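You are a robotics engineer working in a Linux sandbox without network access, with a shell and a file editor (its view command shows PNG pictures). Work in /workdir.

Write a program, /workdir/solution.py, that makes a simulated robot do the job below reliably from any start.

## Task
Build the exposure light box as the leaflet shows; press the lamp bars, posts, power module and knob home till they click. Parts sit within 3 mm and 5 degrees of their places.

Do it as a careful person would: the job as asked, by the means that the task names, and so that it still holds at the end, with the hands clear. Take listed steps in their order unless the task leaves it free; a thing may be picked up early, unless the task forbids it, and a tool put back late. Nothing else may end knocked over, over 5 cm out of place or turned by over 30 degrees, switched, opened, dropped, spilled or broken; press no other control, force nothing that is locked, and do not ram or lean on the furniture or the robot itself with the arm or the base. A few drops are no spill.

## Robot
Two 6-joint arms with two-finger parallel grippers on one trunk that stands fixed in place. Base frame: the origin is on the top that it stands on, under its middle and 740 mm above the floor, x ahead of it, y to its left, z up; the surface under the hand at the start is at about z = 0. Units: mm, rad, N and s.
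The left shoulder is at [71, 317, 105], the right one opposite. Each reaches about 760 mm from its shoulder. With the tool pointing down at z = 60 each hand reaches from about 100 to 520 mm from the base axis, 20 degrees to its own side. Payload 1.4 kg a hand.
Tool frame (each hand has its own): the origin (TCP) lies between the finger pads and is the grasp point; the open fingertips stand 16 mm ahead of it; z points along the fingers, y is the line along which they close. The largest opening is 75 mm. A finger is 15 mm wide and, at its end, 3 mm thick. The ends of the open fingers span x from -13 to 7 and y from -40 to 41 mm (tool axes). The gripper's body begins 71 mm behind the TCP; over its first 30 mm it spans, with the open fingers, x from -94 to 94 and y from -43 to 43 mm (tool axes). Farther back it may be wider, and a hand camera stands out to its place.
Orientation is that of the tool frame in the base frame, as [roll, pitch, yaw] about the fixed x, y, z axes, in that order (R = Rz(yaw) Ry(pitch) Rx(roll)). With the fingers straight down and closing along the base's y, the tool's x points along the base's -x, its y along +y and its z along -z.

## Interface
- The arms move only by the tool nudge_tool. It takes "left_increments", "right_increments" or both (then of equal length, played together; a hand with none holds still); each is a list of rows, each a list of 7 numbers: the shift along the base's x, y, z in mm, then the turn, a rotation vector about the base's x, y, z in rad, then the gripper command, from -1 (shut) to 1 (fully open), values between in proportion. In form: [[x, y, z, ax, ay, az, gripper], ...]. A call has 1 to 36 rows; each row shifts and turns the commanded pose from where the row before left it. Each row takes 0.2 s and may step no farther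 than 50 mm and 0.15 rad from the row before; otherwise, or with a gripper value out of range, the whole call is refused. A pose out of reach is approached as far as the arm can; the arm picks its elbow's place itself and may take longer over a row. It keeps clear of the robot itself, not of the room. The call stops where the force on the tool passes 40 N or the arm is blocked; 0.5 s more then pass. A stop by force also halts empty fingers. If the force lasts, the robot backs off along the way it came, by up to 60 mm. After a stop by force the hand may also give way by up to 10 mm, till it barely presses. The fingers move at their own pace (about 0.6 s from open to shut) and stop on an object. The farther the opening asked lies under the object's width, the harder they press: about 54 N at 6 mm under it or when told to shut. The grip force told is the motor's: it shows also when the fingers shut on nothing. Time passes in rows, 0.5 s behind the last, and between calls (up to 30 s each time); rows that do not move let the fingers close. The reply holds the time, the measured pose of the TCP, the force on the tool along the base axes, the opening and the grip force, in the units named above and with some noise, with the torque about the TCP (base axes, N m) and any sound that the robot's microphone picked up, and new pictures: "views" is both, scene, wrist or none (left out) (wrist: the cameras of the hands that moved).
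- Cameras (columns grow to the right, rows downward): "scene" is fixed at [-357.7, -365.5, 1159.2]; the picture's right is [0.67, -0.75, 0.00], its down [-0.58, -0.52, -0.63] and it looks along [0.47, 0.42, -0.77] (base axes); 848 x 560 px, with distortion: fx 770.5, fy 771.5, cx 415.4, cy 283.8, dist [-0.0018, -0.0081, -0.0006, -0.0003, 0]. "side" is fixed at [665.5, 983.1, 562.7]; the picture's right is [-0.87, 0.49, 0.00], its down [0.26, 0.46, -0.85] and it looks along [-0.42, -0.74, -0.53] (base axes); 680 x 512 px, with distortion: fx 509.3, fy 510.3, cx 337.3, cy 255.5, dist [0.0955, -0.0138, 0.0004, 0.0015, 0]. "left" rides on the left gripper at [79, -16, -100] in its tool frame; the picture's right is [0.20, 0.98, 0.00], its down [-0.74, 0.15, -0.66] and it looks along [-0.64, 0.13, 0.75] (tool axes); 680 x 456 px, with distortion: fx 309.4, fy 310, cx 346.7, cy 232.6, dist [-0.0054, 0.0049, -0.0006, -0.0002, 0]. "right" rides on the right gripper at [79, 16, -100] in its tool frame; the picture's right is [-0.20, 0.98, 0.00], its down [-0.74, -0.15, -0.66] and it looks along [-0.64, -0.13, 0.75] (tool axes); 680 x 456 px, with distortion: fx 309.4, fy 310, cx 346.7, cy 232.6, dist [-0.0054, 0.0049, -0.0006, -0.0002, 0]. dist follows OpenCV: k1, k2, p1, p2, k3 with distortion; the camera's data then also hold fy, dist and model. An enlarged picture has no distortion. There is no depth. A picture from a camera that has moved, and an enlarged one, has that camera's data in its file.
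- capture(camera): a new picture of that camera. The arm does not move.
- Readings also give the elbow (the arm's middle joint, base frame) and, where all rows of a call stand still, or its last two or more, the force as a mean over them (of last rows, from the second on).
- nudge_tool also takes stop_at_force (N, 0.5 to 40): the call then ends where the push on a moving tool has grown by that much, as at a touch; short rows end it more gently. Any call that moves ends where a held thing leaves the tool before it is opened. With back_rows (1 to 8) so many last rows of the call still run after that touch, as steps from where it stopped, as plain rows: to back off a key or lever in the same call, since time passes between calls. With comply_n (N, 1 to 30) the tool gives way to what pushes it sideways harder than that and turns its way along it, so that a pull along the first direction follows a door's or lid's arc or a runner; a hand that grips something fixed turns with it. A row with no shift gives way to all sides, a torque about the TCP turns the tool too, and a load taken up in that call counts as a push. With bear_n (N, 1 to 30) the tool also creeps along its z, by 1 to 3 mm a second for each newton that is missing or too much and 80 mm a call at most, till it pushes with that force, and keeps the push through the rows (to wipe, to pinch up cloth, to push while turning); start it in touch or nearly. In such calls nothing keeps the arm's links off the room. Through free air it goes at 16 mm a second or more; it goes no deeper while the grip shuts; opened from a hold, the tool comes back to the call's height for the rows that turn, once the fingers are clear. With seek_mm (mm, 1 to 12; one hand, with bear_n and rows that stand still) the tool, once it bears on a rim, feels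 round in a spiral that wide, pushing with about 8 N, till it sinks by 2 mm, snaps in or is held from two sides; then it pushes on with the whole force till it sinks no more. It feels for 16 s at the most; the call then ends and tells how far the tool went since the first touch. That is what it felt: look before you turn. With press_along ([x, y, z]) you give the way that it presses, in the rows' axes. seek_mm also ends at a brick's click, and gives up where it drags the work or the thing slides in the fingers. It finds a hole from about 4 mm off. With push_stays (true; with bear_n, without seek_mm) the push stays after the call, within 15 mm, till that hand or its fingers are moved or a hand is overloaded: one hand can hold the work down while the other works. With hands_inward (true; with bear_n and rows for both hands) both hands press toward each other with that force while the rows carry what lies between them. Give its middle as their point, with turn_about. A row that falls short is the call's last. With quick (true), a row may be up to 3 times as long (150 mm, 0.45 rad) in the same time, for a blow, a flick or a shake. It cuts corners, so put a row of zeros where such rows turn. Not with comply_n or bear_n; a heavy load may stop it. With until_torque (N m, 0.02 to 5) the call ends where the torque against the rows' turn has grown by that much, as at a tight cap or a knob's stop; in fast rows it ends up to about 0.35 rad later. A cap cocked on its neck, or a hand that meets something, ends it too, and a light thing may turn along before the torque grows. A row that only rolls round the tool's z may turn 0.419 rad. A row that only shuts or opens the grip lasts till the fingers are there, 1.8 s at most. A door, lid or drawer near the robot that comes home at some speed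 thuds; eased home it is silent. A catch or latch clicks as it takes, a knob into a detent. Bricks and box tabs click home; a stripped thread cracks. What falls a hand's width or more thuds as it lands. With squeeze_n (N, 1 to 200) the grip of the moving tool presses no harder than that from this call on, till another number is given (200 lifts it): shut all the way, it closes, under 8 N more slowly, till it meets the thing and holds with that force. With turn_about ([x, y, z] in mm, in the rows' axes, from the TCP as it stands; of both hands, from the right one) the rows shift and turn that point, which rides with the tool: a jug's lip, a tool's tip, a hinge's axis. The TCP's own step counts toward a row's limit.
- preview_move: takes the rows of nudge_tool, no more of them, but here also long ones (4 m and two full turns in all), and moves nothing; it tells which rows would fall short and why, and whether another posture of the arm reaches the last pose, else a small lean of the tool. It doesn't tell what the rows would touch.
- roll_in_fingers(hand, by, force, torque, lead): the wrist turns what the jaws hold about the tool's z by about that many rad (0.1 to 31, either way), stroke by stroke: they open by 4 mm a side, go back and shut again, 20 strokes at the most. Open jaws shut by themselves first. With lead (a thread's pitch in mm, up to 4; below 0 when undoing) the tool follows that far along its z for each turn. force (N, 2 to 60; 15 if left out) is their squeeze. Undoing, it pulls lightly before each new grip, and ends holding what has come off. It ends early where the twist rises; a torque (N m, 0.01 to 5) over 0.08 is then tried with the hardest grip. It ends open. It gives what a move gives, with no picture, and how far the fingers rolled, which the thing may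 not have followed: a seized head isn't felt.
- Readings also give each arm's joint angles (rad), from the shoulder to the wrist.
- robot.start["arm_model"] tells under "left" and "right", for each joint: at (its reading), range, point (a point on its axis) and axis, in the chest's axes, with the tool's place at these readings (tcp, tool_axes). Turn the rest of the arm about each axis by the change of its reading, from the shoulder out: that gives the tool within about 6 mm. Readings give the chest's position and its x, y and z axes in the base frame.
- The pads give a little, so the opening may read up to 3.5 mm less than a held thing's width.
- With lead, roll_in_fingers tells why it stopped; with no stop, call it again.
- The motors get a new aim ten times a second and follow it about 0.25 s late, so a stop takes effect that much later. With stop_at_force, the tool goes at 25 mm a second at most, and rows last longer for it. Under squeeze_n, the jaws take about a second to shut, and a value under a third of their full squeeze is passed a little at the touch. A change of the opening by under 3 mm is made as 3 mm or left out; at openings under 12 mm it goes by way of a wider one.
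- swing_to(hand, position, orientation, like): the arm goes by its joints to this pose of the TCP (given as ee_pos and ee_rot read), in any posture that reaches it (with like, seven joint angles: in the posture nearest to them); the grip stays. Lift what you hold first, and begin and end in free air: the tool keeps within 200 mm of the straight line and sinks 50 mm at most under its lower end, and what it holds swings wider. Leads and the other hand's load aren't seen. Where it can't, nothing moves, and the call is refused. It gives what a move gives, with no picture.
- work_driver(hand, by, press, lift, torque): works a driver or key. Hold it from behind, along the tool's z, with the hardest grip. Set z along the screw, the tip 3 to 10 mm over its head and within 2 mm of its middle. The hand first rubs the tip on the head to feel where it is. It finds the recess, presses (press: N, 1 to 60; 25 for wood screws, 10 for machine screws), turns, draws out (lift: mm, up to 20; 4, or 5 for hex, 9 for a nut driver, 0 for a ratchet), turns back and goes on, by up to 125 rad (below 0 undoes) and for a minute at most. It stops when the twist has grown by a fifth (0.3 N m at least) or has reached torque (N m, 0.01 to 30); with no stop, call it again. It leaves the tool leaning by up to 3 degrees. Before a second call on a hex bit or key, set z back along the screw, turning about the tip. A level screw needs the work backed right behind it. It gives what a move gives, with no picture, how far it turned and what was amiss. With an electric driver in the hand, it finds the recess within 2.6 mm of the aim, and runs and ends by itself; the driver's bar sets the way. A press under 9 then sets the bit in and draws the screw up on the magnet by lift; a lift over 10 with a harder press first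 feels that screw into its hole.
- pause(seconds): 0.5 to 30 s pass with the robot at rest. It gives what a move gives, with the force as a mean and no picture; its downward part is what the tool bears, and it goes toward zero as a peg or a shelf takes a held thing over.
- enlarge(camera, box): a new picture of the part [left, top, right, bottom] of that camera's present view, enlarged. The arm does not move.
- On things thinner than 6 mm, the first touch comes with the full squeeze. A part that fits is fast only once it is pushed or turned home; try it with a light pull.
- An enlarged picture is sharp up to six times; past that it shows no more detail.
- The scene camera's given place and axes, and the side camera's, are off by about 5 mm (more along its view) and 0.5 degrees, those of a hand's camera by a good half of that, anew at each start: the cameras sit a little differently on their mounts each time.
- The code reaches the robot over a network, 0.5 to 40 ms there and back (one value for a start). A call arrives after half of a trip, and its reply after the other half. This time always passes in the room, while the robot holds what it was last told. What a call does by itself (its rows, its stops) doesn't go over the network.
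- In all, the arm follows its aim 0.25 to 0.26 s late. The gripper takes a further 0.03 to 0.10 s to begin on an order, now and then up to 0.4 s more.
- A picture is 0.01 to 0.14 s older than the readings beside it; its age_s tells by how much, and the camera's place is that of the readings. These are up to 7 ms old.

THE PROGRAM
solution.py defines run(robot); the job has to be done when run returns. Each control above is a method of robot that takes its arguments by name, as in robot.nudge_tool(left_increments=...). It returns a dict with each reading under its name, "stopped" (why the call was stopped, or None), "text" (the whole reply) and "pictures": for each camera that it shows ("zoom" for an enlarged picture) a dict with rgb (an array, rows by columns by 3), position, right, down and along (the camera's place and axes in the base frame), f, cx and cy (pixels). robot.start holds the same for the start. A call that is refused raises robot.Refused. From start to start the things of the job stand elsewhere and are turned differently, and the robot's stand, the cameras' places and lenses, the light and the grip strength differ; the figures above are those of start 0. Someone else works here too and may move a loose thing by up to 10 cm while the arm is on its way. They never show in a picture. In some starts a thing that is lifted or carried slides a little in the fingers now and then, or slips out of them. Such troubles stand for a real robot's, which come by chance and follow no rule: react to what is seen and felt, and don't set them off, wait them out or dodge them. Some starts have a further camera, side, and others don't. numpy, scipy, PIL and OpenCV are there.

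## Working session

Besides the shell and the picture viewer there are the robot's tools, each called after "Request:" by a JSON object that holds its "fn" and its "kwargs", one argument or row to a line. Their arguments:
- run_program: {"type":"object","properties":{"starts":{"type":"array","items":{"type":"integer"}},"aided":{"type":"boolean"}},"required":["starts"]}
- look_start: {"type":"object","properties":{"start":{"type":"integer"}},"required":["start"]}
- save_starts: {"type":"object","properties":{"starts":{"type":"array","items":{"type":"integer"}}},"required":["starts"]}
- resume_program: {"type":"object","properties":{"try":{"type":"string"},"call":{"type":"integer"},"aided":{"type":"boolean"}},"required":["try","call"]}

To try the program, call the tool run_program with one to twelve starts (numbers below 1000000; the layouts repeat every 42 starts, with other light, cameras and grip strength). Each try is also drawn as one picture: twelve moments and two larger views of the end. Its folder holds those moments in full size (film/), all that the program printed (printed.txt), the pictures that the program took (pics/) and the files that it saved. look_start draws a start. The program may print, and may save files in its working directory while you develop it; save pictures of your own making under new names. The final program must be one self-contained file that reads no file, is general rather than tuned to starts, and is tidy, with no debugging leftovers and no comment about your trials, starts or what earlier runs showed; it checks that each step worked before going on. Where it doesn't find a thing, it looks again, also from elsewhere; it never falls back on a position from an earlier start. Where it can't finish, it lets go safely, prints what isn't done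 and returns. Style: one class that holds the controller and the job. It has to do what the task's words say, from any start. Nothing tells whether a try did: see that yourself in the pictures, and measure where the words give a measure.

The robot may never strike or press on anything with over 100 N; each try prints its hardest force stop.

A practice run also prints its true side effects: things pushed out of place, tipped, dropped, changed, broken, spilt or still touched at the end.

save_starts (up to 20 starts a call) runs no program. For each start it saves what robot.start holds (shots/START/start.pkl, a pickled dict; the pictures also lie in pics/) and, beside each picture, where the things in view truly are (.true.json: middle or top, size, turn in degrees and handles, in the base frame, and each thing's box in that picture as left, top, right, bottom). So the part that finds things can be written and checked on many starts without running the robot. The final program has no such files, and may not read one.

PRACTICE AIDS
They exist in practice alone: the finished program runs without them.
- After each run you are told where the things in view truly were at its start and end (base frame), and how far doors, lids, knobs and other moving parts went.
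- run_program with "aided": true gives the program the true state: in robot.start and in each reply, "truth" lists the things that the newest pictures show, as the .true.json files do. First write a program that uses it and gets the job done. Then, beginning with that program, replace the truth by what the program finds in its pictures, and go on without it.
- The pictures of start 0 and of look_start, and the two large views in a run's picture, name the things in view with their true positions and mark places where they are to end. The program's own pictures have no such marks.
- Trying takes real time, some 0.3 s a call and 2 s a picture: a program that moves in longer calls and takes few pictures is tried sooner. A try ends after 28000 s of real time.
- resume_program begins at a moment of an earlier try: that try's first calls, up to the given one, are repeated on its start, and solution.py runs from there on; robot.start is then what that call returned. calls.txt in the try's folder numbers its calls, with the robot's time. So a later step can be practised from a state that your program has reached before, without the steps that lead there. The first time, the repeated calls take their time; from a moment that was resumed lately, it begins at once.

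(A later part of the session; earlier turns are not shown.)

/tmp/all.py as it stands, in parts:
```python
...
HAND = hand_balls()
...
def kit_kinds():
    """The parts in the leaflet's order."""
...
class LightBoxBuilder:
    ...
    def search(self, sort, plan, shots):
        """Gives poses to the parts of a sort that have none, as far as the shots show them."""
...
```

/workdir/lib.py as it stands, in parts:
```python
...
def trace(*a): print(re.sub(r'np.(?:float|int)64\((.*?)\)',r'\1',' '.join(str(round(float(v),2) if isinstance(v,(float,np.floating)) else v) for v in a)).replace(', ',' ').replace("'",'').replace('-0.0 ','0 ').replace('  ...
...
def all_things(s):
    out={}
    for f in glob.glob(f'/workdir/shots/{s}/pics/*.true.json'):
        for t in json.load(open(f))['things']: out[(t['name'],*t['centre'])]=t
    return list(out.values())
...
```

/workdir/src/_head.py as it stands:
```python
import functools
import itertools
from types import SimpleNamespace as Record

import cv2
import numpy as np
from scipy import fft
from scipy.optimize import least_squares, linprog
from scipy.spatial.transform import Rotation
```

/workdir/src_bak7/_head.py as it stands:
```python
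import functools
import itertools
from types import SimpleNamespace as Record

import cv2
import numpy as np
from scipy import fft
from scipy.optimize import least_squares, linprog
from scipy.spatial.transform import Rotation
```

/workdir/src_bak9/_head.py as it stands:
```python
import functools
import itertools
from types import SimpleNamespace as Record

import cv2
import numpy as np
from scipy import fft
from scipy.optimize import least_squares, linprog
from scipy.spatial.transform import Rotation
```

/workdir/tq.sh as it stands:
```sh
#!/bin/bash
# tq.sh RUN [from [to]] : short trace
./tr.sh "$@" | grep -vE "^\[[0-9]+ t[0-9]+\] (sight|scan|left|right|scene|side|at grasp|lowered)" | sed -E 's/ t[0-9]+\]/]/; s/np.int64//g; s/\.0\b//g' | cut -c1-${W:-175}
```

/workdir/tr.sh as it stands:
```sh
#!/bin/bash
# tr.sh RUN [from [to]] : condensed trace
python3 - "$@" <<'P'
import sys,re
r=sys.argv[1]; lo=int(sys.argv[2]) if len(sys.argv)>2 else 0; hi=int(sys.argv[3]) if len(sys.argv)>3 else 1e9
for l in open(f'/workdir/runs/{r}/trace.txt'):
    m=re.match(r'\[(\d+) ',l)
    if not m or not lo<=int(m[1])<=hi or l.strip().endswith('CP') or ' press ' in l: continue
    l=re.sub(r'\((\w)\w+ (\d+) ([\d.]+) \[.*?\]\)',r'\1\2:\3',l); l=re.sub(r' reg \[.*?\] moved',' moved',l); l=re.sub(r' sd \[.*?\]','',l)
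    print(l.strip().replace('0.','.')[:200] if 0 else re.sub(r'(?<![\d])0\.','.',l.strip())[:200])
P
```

Request:
{"fn": "run_program", "kwargs": {
  "starts": [48,49,57,60,61,62],
  "aided": true
}}

```text
start 48: the program ran to its end; ended at 1281 s after 929 calls; force stops 0; side effects: none; picture: runs/027_start48/film.png
truly, at the start (base frame, mm): short wall middle [206.0, -11.0, 41.0], turned -77.0 degrees; short wall middle [239.0, -4.0, 41.0], turned -77.0 degrees; long wall middle [272.0, 4.0, 41.0], turned -77.0 degrees; long wall middle [305.0, 12.0, 41.0], turned -77.0 degrees; glass top middle [420.0, 39.0, 17.0], turned -77.0 degrees; pressure lid middle [562.0, -487.0, 28.0], turned -77.0 degrees; lamp bar middle [263.0, -616.0, 8.0], turned -59.0 degrees; lamp bar middle [380.0, -787.0, 8.0], turned 168.0 degrees; lamp bar middle [418.0, -516.0, 17.0], turned -77.0 degrees; lamp bar middle [461.0, -506.0, 17.0], turned -77.0 degrees; corner post middle [397.0, -670.0, 52.0], turned -77.0 degrees; corner post middle [451.0, -657.0, 52.0], turned -77.0 degrees; corner post middle [504.0, -645.0, 52.0], turned -77.0 degrees; corner post middle [558.0, -632.0, 52.0], turned -77.0 degrees; power module middle [132.0, -184.0, 12.0], turned 9.0 degrees; timer knob middle [204.0, -448.0, 10.0], turned -133.0 degrees
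truly, at the end (base frame, mm): short wall middle [454.0, -142.0, 63.0], turned -167.0 degrees; short wall middle [503.0, -346.0, 63.0], turned -167.0 degrees; long wall middle [401.0, -262.0, 63.0], turned 103.0 degrees; long wall middle [557.0, -226.0, 63.0], turned 103.0 degrees; glass top middle [479.0, -244.0, 101.0], turned -77.0 degrees; pressure lid middle [478.0, -243.0, 118.0], turned -77.0 degrees; lamp bar middle [532.0, -232.0, 36.0], turned 103.0 degrees; lamp bar middle [426.0, -257.0, 36.0], turned 103.0 degrees; lamp bar middle [496.0, -240.0, 36.0], turned 103.0 degrees; lamp bar middle [461.0, -249.0, 36.0], turned -77.0 degrees; corner post middle [533.0, -124.0, 62.0], turned 13.0 degrees; corner post middle [581.0, -328.0, 62.0], turned 13.0 degrees; corner post middle [377.0, -161.0, 62.0], turned 13.0 degrees; corner post middle [425.0, -365.0, 62.0], turned 14.0 degrees; power module middle [350.0, -219.0, 38.0], turned -77.0 degrees; timer knob middle [378.0, -340.0, 44.0], turned 154.0 degrees
Mishap: the short wall did not go home
The light box is built.

start 49: the program crashed; ended at 1203 s after 928 calls; force stops 0; side effects: none; picture: runs/027_start49/film.png
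truly, at the start (base frame, mm): short wall middle [247.0, 575.0, 41.0], turned -91.0 degrees; short wall middle [281.0, 575.0, 41.0], turned -91.0 degrees; long wall middle [315.0, 574.0, 41.0], turned -91.0 degrees; long wall middle [349.0, 573.0, 41.0], turned -91.0 degrees; glass top middle [467.0, 571.0, 17.0], turned -91.0 degrees; pressure lid middle [493.0, -15.0, 28.0], turned 178.0 degrees; lamp bar middle [156.0, -193.0, 8.0], turned 154.0 degrees; lamp bar middle [282.0, 34.0, 17.0], turned -91.0 degrees; lamp bar middle [326.0, 34.0, 17.0], turned -91.0 degrees; lamp bar middle [370.0, 33.0, 17.0], turned -91.0 degrees; corner post middle [268.0, -110.0, 52.0], turned -91.0 degrees; corner post middle [323.0, -111.0, 52.0], turned -91.0 degrees; corner post middle [378.0, -113.0, 52.0], turned -91.0 degrees; corner post middle [433.0, -114.0, 52.0], turned -91.0 degrees; power module middle [144.0, 435.0, 12.0], turned 175.0 degrees; timer knob middle [172.0, 110.0, 10.0], turned -2.0 degrees
truly, at the end (base frame, mm): short wall middle [455.0, 386.0, 63.0], turned 179.0 degrees; short wall middle [450.0, 177.0, 63.0], turned 179.0 degrees; long wall middle [533.0, 280.0, 63.0], turned 89.0 degrees; long wall middle [373.0, 283.0, 63.0], turned 89.0 degrees; glass top middle [454.0, 281.0, 101.0], turned -91.0 degrees; pressure lid middle [496.0, -13.0, 28.0], turned 178.0 degrees; lamp bar middle [399.0, 282.0, 36.0], turned 88.0 degrees; lamp bar middle [507.0, 280.0, 36.0], turned 89.0 degrees; lamp bar middle [471.0, 281.0, 36.0], turned -91.0 degrees; lamp bar middle [435.0, 281.0, 36.0], turned -91.0 degrees; corner post middle [535.0, 384.0, 62.0], turned -2.0 degrees; corner post middle [531.0, 174.0, 62.0], turned -2.0 degrees; corner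 post middle [375.0, 388.0, 62.0], turned -1.0 degrees; corner post middle [371.0, 178.0, 62.0], turned -2.0 degrees; power module middle [334.0, 339.0, 38.0], turned 88.0 degrees; timer knob middle [332.0, 214.0, 44.0], turned 47.0 degrees
Mishap: the left arm was stopped: stopped in row 4 (left hand): the held thing left the tool; the commanded pose is now the measured one
solution.py:621: RuntimeWarning: invalid value encountered in arccos
  tip = unit(np.cross(up, EZ)) * np.arccos(min(up[2], 1))
Traceback (most recent call last):
  File "solution.py", line 2162, in run
    _R=_Rec(robot); _run(_R)
                    ~~~~^^^^
  File "solution.py", line 2136, in run
    b.build()
    ~~~~~~~^^
  File "solution.py", line 2121, in build
    while ready and steps and self.persist(6, self.fill, *steps[0]):
                              ~~~~~~~~~~~~^^^^^^^^^^^^^^^^^^^^^^^^^
  File "solution.py", line 2101, in persist
    step(*details)
    ~~~~^^^^^^^^^^
  File "solution.py", line 2092, in fill
    self.advance(sort, seat)
    ~~~~~~~~~~~~^^^^^^^^^^^^
  File "solution.py", line 2069, in advance
    self.relocate(move.arm, move.take.part, T)
    ~~~~~~~~~~~~~^^^^^^^^^^^^^^^^^^^^^^^^^^^^^
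  File "solution.py", line 1750, in relocate
    if not self.inspect(arm, part, T):
           ~~~~~~~~~~~~^^^^^^^^^^^^^^
  File "solution.py", line 1740, in inspect
    rolls = [at_rest(sort, turned(part.pose, np.r_[0, 0, 0, axis * k * np.pi / 2], middle)) for k in (1, 2, 3)]
             ~~~~~~~^^^^^^^^^^^^^^^^^^^^^^^^^^^^^^^^^^^^^^^^^^^^^^^^^^^^^^^^^^^^^^^^^^^^^^^
  File "solution.py", line 622, in at_rest
    return laid(sort, turned(T, np.r_[0, 0, 0, tip], carry(T, sort.middle)))
  File "solution.py", line 615, in laid
    return turned(T, np.r_[0, 0, x, 0], middle)
  File "solution.py", line 72, in turned
    R = rot(d[3:])
  File "solution.py", line 22, in rot
    return cv2.Rodrigues(np.array(v, float))[0]
           ~~~~~~~~~~~~~^^^^^^^^^^^^^^^^^^^^
cv2.error: OpenCV(4.12.0) /io/opencv/modules/calib3d/src/calibration_base.cpp:131: error: (-2:Unspecified error) in function 'void cv::Rodrigues(cv::InputArray, cv::OutputArray, cv::OutputArray)'
> Input matrix must be 1x3 or 3x1 for a rotation vector, or 3x3 for a rotation matrix:
>     '((srcSz == Size(3, 1) || srcSz == Size(1, 3)) && srccn == 1) || (srcSz == Size(1, 1) && srccn == 3) || (srcSz == Size(3, 3) && srccn == 1)'
> where
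>     'srcSz' is [1 x 1]

start 57: the program ran to its end; ended at 1165 s after 950 calls; force stops 0; side effects: none; picture: runs/027_start57/film.png
truly, at the start (base frame, mm): short wall middle [271.0, 645.0, 41.0], turned -94.0 degrees; short wall middle [304.0, 642.0, 41.0], turned -94.0 degrees; long wall middle [338.0, 640.0, 41.0], turned -94.0 degrees; long wall middle [372.0, 637.0, 41.0], turned -94.0 degrees; glass top middle [490.0, 629.0, 17.0], turned -94.0 degrees; pressure lid middle [468.0, 84.0, 28.0], turned -94.0 degrees; lamp bar middle [181.0, 84.0, 14.0], turned -31.0 degrees; lamp bar middle [198.0, -147.0, 8.0], turned -17.0 degrees; lamp bar middle [322.0, 99.0, 17.0], turned -94.0 degrees; lamp bar middle [361.0, 116.0, 17.0], turned 81.0 degrees; corner post middle [256.0, -41.0, 52.0], turned -94.0 degrees; corner post middle [311.0, -45.0, 52.0], turned -94.0 degrees; corner post middle [366.0, -49.0, 52.0], turned -94.0 degrees; corner post middle [421.0, -53.0, 52.0], turned -94.0 degrees; power module middle [271.0, 409.0, 21.0], turned -94.0 degrees; timer knob middle [262.0, 284.0, 19.0], turned -94.0 degrees
truly, at the end (base frame, mm): short wall middle [468.0, 445.0, 63.0], turned 176.0 degrees; short wall middle [453.0, 236.0, 63.0], turned 176.0 degrees; long wall middle [541.0, 335.0, 63.0], turned -94.0 degrees; long wall middle [381.0, 346.0, 63.0], turned -94.0 degrees; glass top middle [462.0, 339.0, 101.0], turned -94.0 degrees; pressure lid middle [461.0, 341.0, 118.0], turned -94.0 degrees; lamp bar middle [515.0, 336.0, 36.0], turned -94.0 degrees; lamp bar middle [407.0, 344.0, 36.0], turned 85.0 degrees; lamp bar middle [479.0, 339.0, 36.0], turned -94.0 degrees; lamp bar middle [443.0,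 341.0, 36.0], turned 85.0 degrees; corner post middle [549.0, 439.0, 62.0], turned -4.0 degrees; corner post middle [533.0, 230.0, 62.0], turned -5.0 degrees; corner post middle [389.0, 451.0, 62.0], turned -95.0 degrees; corner post middle [374.0, 241.0, 62.0], turned -94.0 degrees; power module middle [345.0, 404.0, 38.0], turned -94.0 degrees; timer knob middle [337.0, 279.0, 44.0], turned -53.0 degrees
The light box is built.

start 60: the program ran to its end; ended at 1178 s after 978 calls; force stops 0; side effects: none; picture: runs/027_start60/film.png
truly, at the start (base frame, mm): short wall middle [306.0, 618.0, 41.0], turned -98.0 degrees; short wall middle [339.0, 614.0, 41.0], turned -98.0 degrees; long wall middle [373.0, 609.0, 41.0], turned -98.0 degrees; long wall middle [407.0, 604.0, 41.0], turned -98.0 degrees; glass top middle [574.0, 646.0, 17.0], turned -7.0 degrees; pressure lid middle [463.0, 45.0, 28.0], turned -98.0 degrees; lamp bar middle [231.0, 84.0, 17.0], turned -98.0 degrees; lamp bar middle [274.0, 77.0, 17.0], turned -98.0 degrees; lamp bar middle [318.0, 71.0, 17.0], turned -98.0 degrees; lamp bar middle [172.0, 29.0, 8.0], turned 73.0 degrees; corner post middle [242.0, -65.0, 52.0], turned -98.0 degrees; corner post middle [297.0, -72.0, 52.0], turned -98.0 degrees; corner post middle [351.0, -80.0, 52.0], turned -98.0 degrees; corner post middle [406.0, -88.0, 52.0], turned -98.0 degrees; power module middle [289.0, 383.0, 21.0], turned -98.0 degrees; timer knob middle [240.0, 565.0, 10.0], turned -98.0 degrees
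truly, at the end (base frame, mm): short wall middle [488.0, 406.0, 63.0], turned 172.0 degrees; short wall middle [459.0, 198.0, 63.0], turned 172.0 degrees; long wall middle [553.0, 290.0, 63.0], turned -98.0 degrees; long wall middle [395.0, 313.0, 63.0], turned -98.0 degrees; glass top middle [474.0, 301.0, 101.0], turned -98.0 degrees; pressure lid middle [474.0, 300.0, 118.0], turned -98.0 degrees; lamp bar middle [492.0, 299.0, 36.0], turned -98.0 degrees; lamp bar middle [456.0, 304.0, 36.0], turned -99.0 degrees; lamp bar middle [421.0, 309.0, 36.0], turned -98.0 degrees; lamp bar middle [528.0, 294.0, 36.0], turned 82.0 degrees; corner post middle [568.0, 394.0, 62.0], turned -9.0 degrees; corner post middle [538.0, 186.0, 62.0], turned -9.0 degrees; corner post middle [410.0, 417.0, 62.0], turned -99.0 degrees; corner post middle [380.0, 209.0, 62.0], turned -98.0 degrees; power module middle [363.0, 373.0, 38.0], turned -98.0 degrees; timer knob middle [345.0, 249.0, 44.0], turned 115.0 degrees
The light box is built.

start 61: the program ran to its end; ended at 1246 s after 915 calls; force stops 0; side effects: none; picture: runs/027_start61/film.png
truly, at the start (base frame, mm): short wall middle [274.0, 431.0, 41.0], turned -98.0 degrees; short wall middle [308.0, 426.0, 41.0], turned -98.0 degrees; long wall middle [341.0, 422.0, 41.0], turned -98.0 degrees; long wall middle [375.0, 417.0, 41.0], turned -98.0 degrees; glass top middle [492.0, 401.0, 17.0], turned -98.0 degrees; pressure lid middle [435.0, -141.0, 28.0], turned -98.0 degrees; lamp bar middle [159.0, -114.0, 14.0], turned 57.0 degrees; lamp bar middle [239.0, -152.0, 17.0], turned 73.0 degrees; lamp bar middle [291.0, -358.0, 13.0], turned -64.0 degrees; lamp bar middle [334.0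, -122.0, 17.0], turned -98.0 degrees; corner post middle [216.0, -253.0, 52.0], turned -98.0 degrees; corner post middle [270.0, -260.0, 52.0], turned -98.0 degrees; corner post middle [325.0, -267.0, 52.0], turned -98.0 degrees; corner post middle [379.0, -275.0, 52.0], turned -98.0 degrees; power module middle [273.0, 150.0, 21.0], turned -99.0 degrees; timer knob middle [289.0, 307.0, 19.0], turned -50.0 degrees
truly, at the end (base frame, mm): short wall middle [459.0, 220.0, 63.0], turned 172.0 degrees; short wall middle [431.0, 11.0, 63.0], turned 172.0 degrees; long wall middle [525.0, 105.0, 63.0], turned 82.0 degrees; long wall middle [366.0, 126.0, 63.0], turned 82.0 degrees; glass top middle [446.0, 115.0, 101.0], turned -98.0 degrees; pressure lid middle [445.0, 116.0, 118.0], turned -98.0 degrees; lamp bar middle [427.0, 117.0, 36.0], turned 82.0 degrees; lamp bar middle [499.0, 108.0, 36.0], turned 82.0 degrees; lamp bar middle [392.0, 122.0, 36.0], turned 82.0 degrees; lamp bar middle [463.0, 113.0, 36.0], turned -98.0 degrees; corner post middle [538.0, 208.0, 62.0], turned -8.0 degrees; corner post middle [352.0, 22.0, 62.0], turned -98.0 degrees; corner post middle [380.0, 230.0, 62.0], turned -8.0 degrees; corner post middle [510.0, 0.0, 62.0], turned -98.0 degrees; power module middle [334.0, 186.0, 38.0], turned -98.0 degrees; timer knob middle [317.0, 62.0, 44.0], turned -121.0 degrees
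Mishap: the left arm was stopped: row 1 (row 1: the arm can't take that pose from this posture; short by 3.0 mm and 0.017 rad)
The light box is built.

start 62: the program ran to its end; ended at 1244 s after 978 calls; force stops 0; side effects: none; picture: runs/027_start62/film.png
truly, at the start (base frame, mm): short wall middle [232.0, 472.0, 41.0], turned -93.0 degrees; short wall middle [266.0, 470.0, 41.0], turned -93.0 degrees; long wall middle [300.0, 468.0, 41.0], turned -93.0 degrees; long wall middle [334.0, 467.0, 41.0], turned -93.0 degrees; glass top middle [452.0, 460.0, 17.0], turned -93.0 degrees; pressure lid middle [439.0, -85.0, 28.0], turned -93.0 degrees; lamp bar middle [339.0, -336.0, 8.0], turned -36.0 degrees; lamp bar middle [132.0, -157.0, 13.0], turned 134.0 degrees; lamp bar middle [300.0, -109.0, 17.0], turned 90.0 degrees; lamp bar middle [336.0, -74.0, 17.0], turned -93.0 degrees; corner post middle [229.0, -214.0, 52.0], turned -93.0 degrees; corner post middle [284.0, -217.0, 52.0], turned -93.0 degrees; corner post middle [339.0, -220.0, 52.0], turned -93.0 degrees; corner post middle [394.0, -223.0, 52.0], turned -93.0 degrees; power module middle [135.0, -16.0, 12.0], turned 82.0 degrees; timer knob middle [224.0, 356.0, 19.0], turned 117.0 degrees
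truly, at the end (base frame, mm): short wall middle [433.0, 277.0, 63.0], turned 177.0 degrees; short wall middle [423.0, 66.0, 63.0], turned 177.0 degrees; long wall middle [348.0, 176.0, 63.0], turned 87.0 degrees; long wall middle [508.0, 167.0, 63.0], turned 87.0 degrees; glass top middle [428.0, 172.0, 101.0], turned -93.0 degrees; pressure lid middle [429.0, 171.0, 118.0], turned -93.0 degrees; lamp bar middle [374.0, 174.0, 36.0], turned 87.0 degrees; lamp bar middle [410.0, 172.0, 36.0], turned 86.0 degrees; lamp bar middle [482.0, 168.0, 36.0], turned 87.0 degrees; lamp bar middle [446.0, 170.0, 36.0], turned -93.0 degrees; corner post middle [514.0, 272.0, 62.0], turned -4.0 degrees; corner post middle [502.0, 62.0, 62.0], turned -3.0 degrees; corner post middle [354.0, 280.0, 62.0], turned -3.0 degrees; corner post middle [342.0, 71.0, 62.0], turned -3.0 degrees; power module middle [311.0, 233.0, 38.0], turned 87.0 degrees; timer knob middle [304.0, 108.0, 44.0], turned 54.0 degrees
The light box is built.
```

```bash
cd /workdir; for r in 48 49 61; do grep -n MISHAP runs/027_start$r/trace.txt | cut -c1-200; done; n=$(grep MISHAP runs/027_start48/trace.txt | head -1 | sed -E 's/\[([0-9]+) .*/\1/'); ./tr.sh 027_start48 $((n-45)) $((n+45))
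```

```text
356:[764 t1085] MISHAP RuntimeError(the short wall did not go home)
373:[922 t1198] MISHAP RuntimeError(the left arm was stopped: stopped in row 4 (left hand): the held thing left the tool; the commanded pose is now the measured one)
227:[459 t678] MISHAP RuntimeError("the left arm was stopped: row 1 (row 1: the arm cant take that pose from this posture; short by 3.0 mm and 0.017 rad)")
[720 t1035] inspect short wall [81] .93 .99 [r193:.9 s148:.98] moved [.9 -.3 -.1 0 0 .0] true ([.5 -.1 .1] .3 0)
[720 t1035] plan short wall 1.05 [(right [-289.0 -178.0 12.0] 30 36.5 [0 0 0]) (right [105.0 0 93.0] 30 32.7 .0)]
[727 t1042] sight .98 .99 [r159:.98 s77:.98] moved [.6 .1 .1 0 -.2 .0] true ([1.0 0 .2] .3 0)
[729 t1046] at grasp [ .16 -1.25  .65]
[730 t1048] shut 3.1 [.4 -1.4 -.5 0 -.2 -.0]
[735 t1052] hold 3.1 [.96] .96 [r100:.97 s41:.95] moved [.1 .6 0 .2 .1 .1] true ([1.1 -.2 .3] .4 0)
[735 t1052] plan short wall .35 [(right [105.0 0 93.0] 30 32.4 .0)]
[741 t1060] hold 3.1 [.75 .75 .75] .88 [s188:.92 l173:.64 r99:.61] moved [.6 1.3 .4 .2 -1.2 .2] true ([.8 -.2 -.3] -.4 1)
[747 t1065] hold 3.1 [.76 .76 .76] .83 [s189:.91 l171:.65 r101:.68] moved [1.2 -.5 -.2 0 .2 -.1] true ([.9 -.3 .3] 0 1)
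[749 t1070] land 0 [.6 .9 -6.1 -.1 -.1 .0] 5.99 [ 1.8 -1.3  .3]
[753 t1071] hold 3.1 [.75 .76 .76] .82 [s181:.84 l167:.64 r101:.8] moved [-.7 -.2 -.1 0 .3 -.0] true ([.0 -.1 .3] .3 1)
[753 t1071]   seen [0 .7 -6.2 -.1 .3 .0] 6.11
[754 t1074] lowered [-.3 -.5 34.0 -.4 -.1 .0] [-1.1  .5  .4] 3.1
[756 t1078] lowered [.1 0 -.1 -.2 -.1 .1] [ .2 -.1  3.4] 3.8
[764 t1085] sight .84 .71 [s168:.78 r131:.88 l168:.86] moved [-3.8 0 .3 .1 3.0 -.1] true ([-1.4 -1.1 -.3] .2 0)
[764 t1085] SEATED short wall False [-3.8 0 .3 .1 3.0 -.1]
[764 t1085] MISHAP RuntimeError(the short wall did not go home)
[767 t1090] plan short wall 1.31 [(right [101.0 0 33.0] 20 23.7 [0 0 0]) (right [105.0 0 93.0] 20 24.0 .0)]
[770 t1092] inspect short wall [56] .84 .67 [s168:.72 r136:.99] moved [3.2 0 .2 0 -2.9 .1] true ([.3 -1.1 -.0] .3 0)
[770 t1092] plan short wall 1.3 [(right [104.0 0 33.0] 20 24.0 [0 0 0]) (right [105.0 0 93.0] 20 24.0 .0)]
[778 t1099] sight .82 .78 [s163:.71 r121:.97 l165:.83] moved [.1 0 -.2 -.1 -.2 .0] true ([.3 -1.1 -.3] .3 0)
[780 t1104] at grasp [-.8  -.01  .76]
[781 t1106] shut 3.2 [-.4 .7 .6 .3 -.1 -.1]
[787 t1110] hold 3.2 [.79 .79 .79] .83 [s177:.67 l161:.86 r86:.94] moved [1.1 -.4 -.9 -.2 -.3 .3] true ([.5 -.3 -.4] .4 0)
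[787 t1110] plan short wall .49 [(right [105.0 0 93.0] 20 24.1 .0)]
[793 t1116] hold 3.2 [.72 .72 .72] .83 [s192:.62 l175:.69 r110:.95] moved [-1.4 .5 .1 0 -.1 .1] true ([.5 -.2 .4] -.5 0)
[799 t1121] hold 3.2 [.73 .73 .73] .82 [s193:.65 l172:.7 r105:.93] moved [1.5 -.4 -.3 -.1 0 -.2] true ([-.2 .1 .5] .1 0)
[805 t1126] hold 3.2 [.73 .73 .73] .82 [s191:.65 l174:.71 r106:.94] moved [0 -.3 .1 .1 .1 .0] true ([-.1 .1 -.4] .1 0)
[807 t1131] land 0 [.1 -.1 -5.4 .1 -.1 .0] 5.21 [-1.2 -.2 -.7]
```

```bash
cd /workdir && n=$(grep MISHAP runs/027_start61/trace.txt | head -1 | sed -E 's/\[([0-9]+) .*/\1/'); ./tq.sh 027_start61 $((n-25)) $((n+25)); echo; ./tq.sh 027_start49 900
```

```text
[447] SEATED corner post True [.3 .4 -.3 .1 .1 -.1]
[447] plan corner post 1.67 [(left [395 -123 10] 40 19.3 [0 0 0]) (left [-105 -80 33] 40 20.5 )]
[447] travel: no clear way for the left arm
[451] inspect corner post [80] .94 .84 [l171:.93 s158:.95] moved [.6 .4 .2 0  -.4] true ([.8 .8 -1] -.1 0)
[451] plan corner post 1.71 [(left [395 -122 11] 40 18.8 [0 0 0]) (left [-105 -80 33] 40 20.5 )]
[459] MISHAP RuntimeError("the left arm was stopped: row 1 (row 1: the arm cant take that pose from this posture; short by 3 mm and .017 rad)")
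[462] plan corner post 1.95 [(left [395 -68 10] 50 20.4 [0 0 0]) (left [-105 -80 33] 50 18.7 )]
[465] inspect corner post [42] .75 .99 [l223:.68 s87:.93] moved [.7 .4 -.6 0 -.4 -.1] true ([1 .3 -1.7] .3 0)
[465] plan corner post 1.94 [(left [395 -67 10] 50 18.8 [0 0 0]) (left [-105 -80 33] 50 18.7 )]
[475] shut 19.4 [-.9 1 .6 0 -.2 -.2]
[480] hold 19.4 [.81 .81 .81] .98 [l146:.81] moved [.2 .3 1.4 .2 -.2 -.2] true ([.1 1 .8] -.2 1)
[480] plan corner post .53 [(left [-105 -80 33] 50 17.7 )]

[900] SEATED glass top False [.2 .5 .5 0 0 -.1]
[900] plan pressure lid 2.47 [(left [295 47 8] 40 15.2 [0 0 0]) (left [ 0 109] 40 16.5 )]
[904] inspect pressure lid [138] .87 .88 [l362:.87 s195:.87 s116:.88] moved [.5 -1.1 -.1 -.1 -.2 -.2] true ([.3 -.2 -1.3] -.3 0)
[904] plan pressure lid 2.46 [(left [296 46 8] 40 15.2 [0 0 0]) (left [ 0 109] 40 16.5 )]
[915] shut 69.7 [-1.4 .7 1.8 .1 .2 .1]
[921] hold 69.7 [.76 .76 .76] .86 [s273:.84 l272:.69 s149:.75] moved [.8 -1 -1.5 .2 .1 .1] true ([.3 -.9 -.4] .3 2)
[921] plan pressure lid .37 [(left [ 0 109] 40 17.9 )]
[922] travel: the left arm was stopped: stopped in row 4 (left hand): the held thing left the tool; the commanded pose is now the measured one
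[922] MISHAP RuntimeError(the left arm was stopped: stopped in row 4 (left hand): the held thing left the tool; the commanded pose is now the measured one)
[924] plan pressure lid 3.5 [(left [316 48 9] 50 16.4 [0 0 0]) (left [ 0 109] 50 16.4 )]
```

```bash
cd /workdir && cp -r src src_bak10 && python3 - <<'E'
from lib import *
import collections
for s in range(30):
    th=all_things(s); o=[(t['name'],t['tilt']) for t in th if t['tilt']>20]
    if o: print(s,o)
K=kit_kinds(); print([(k.name,len(k.grasps)) for k in K],len(HAND))
E
grep -h "left the tool" runs/02[3-7]*/trace.txt | grep MISHAP | wc -l; for r in runs/02[1-7]*; do python3 - $r <<'E'
import sys,re
last=None;out=[];n=0
for l in open(sys.argv[1]+'/trace.txt'):
    m=re.search(r'\] plan (\w+ \w+)',l)
    if m: last=m[1]
    if '] shut' in l: n+=1
    if 'MISHAP' in l and 'left the tool' in l: out.append(last)
if n: print(sys.argv[1][5:],n,out,end='; ')
E
done
```

```text
2 [('lamp bar', 90)]
14 [('timer knob', 86)]
22 [('lamp bar', 22)]
28 [('lamp bar', 90)]
[('lamp bar', 1212), ('power module', 430), ('timer knob', 78), ('corner post', 78), ('long wall', 264), ('short wall', 298), ('glass top', 526), ('pressure lid', 162)] 75
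8
024_start11 1 []; 025_start44 21 []; 025_start46 22 ['lamp bar', 'power module', 'power module', 'power module']; 025_start53 19 []; 025_start59 18 ['long wall']; 025_start64 17 []; 025_start70 4 []; 026_start44 17 []; 026_start46 7 ['corner post']; 026_start50 16 []; 026_start51 20 []; 026_start58 22 []; 026_start70 22 ['lamp bar']; 027_start48 17 []; 027_start49 16 ['pressure lid']; 027_start57 16 []; 027_start60 16 []; 027_start61 16 []; 027_start62 16 []; 
```

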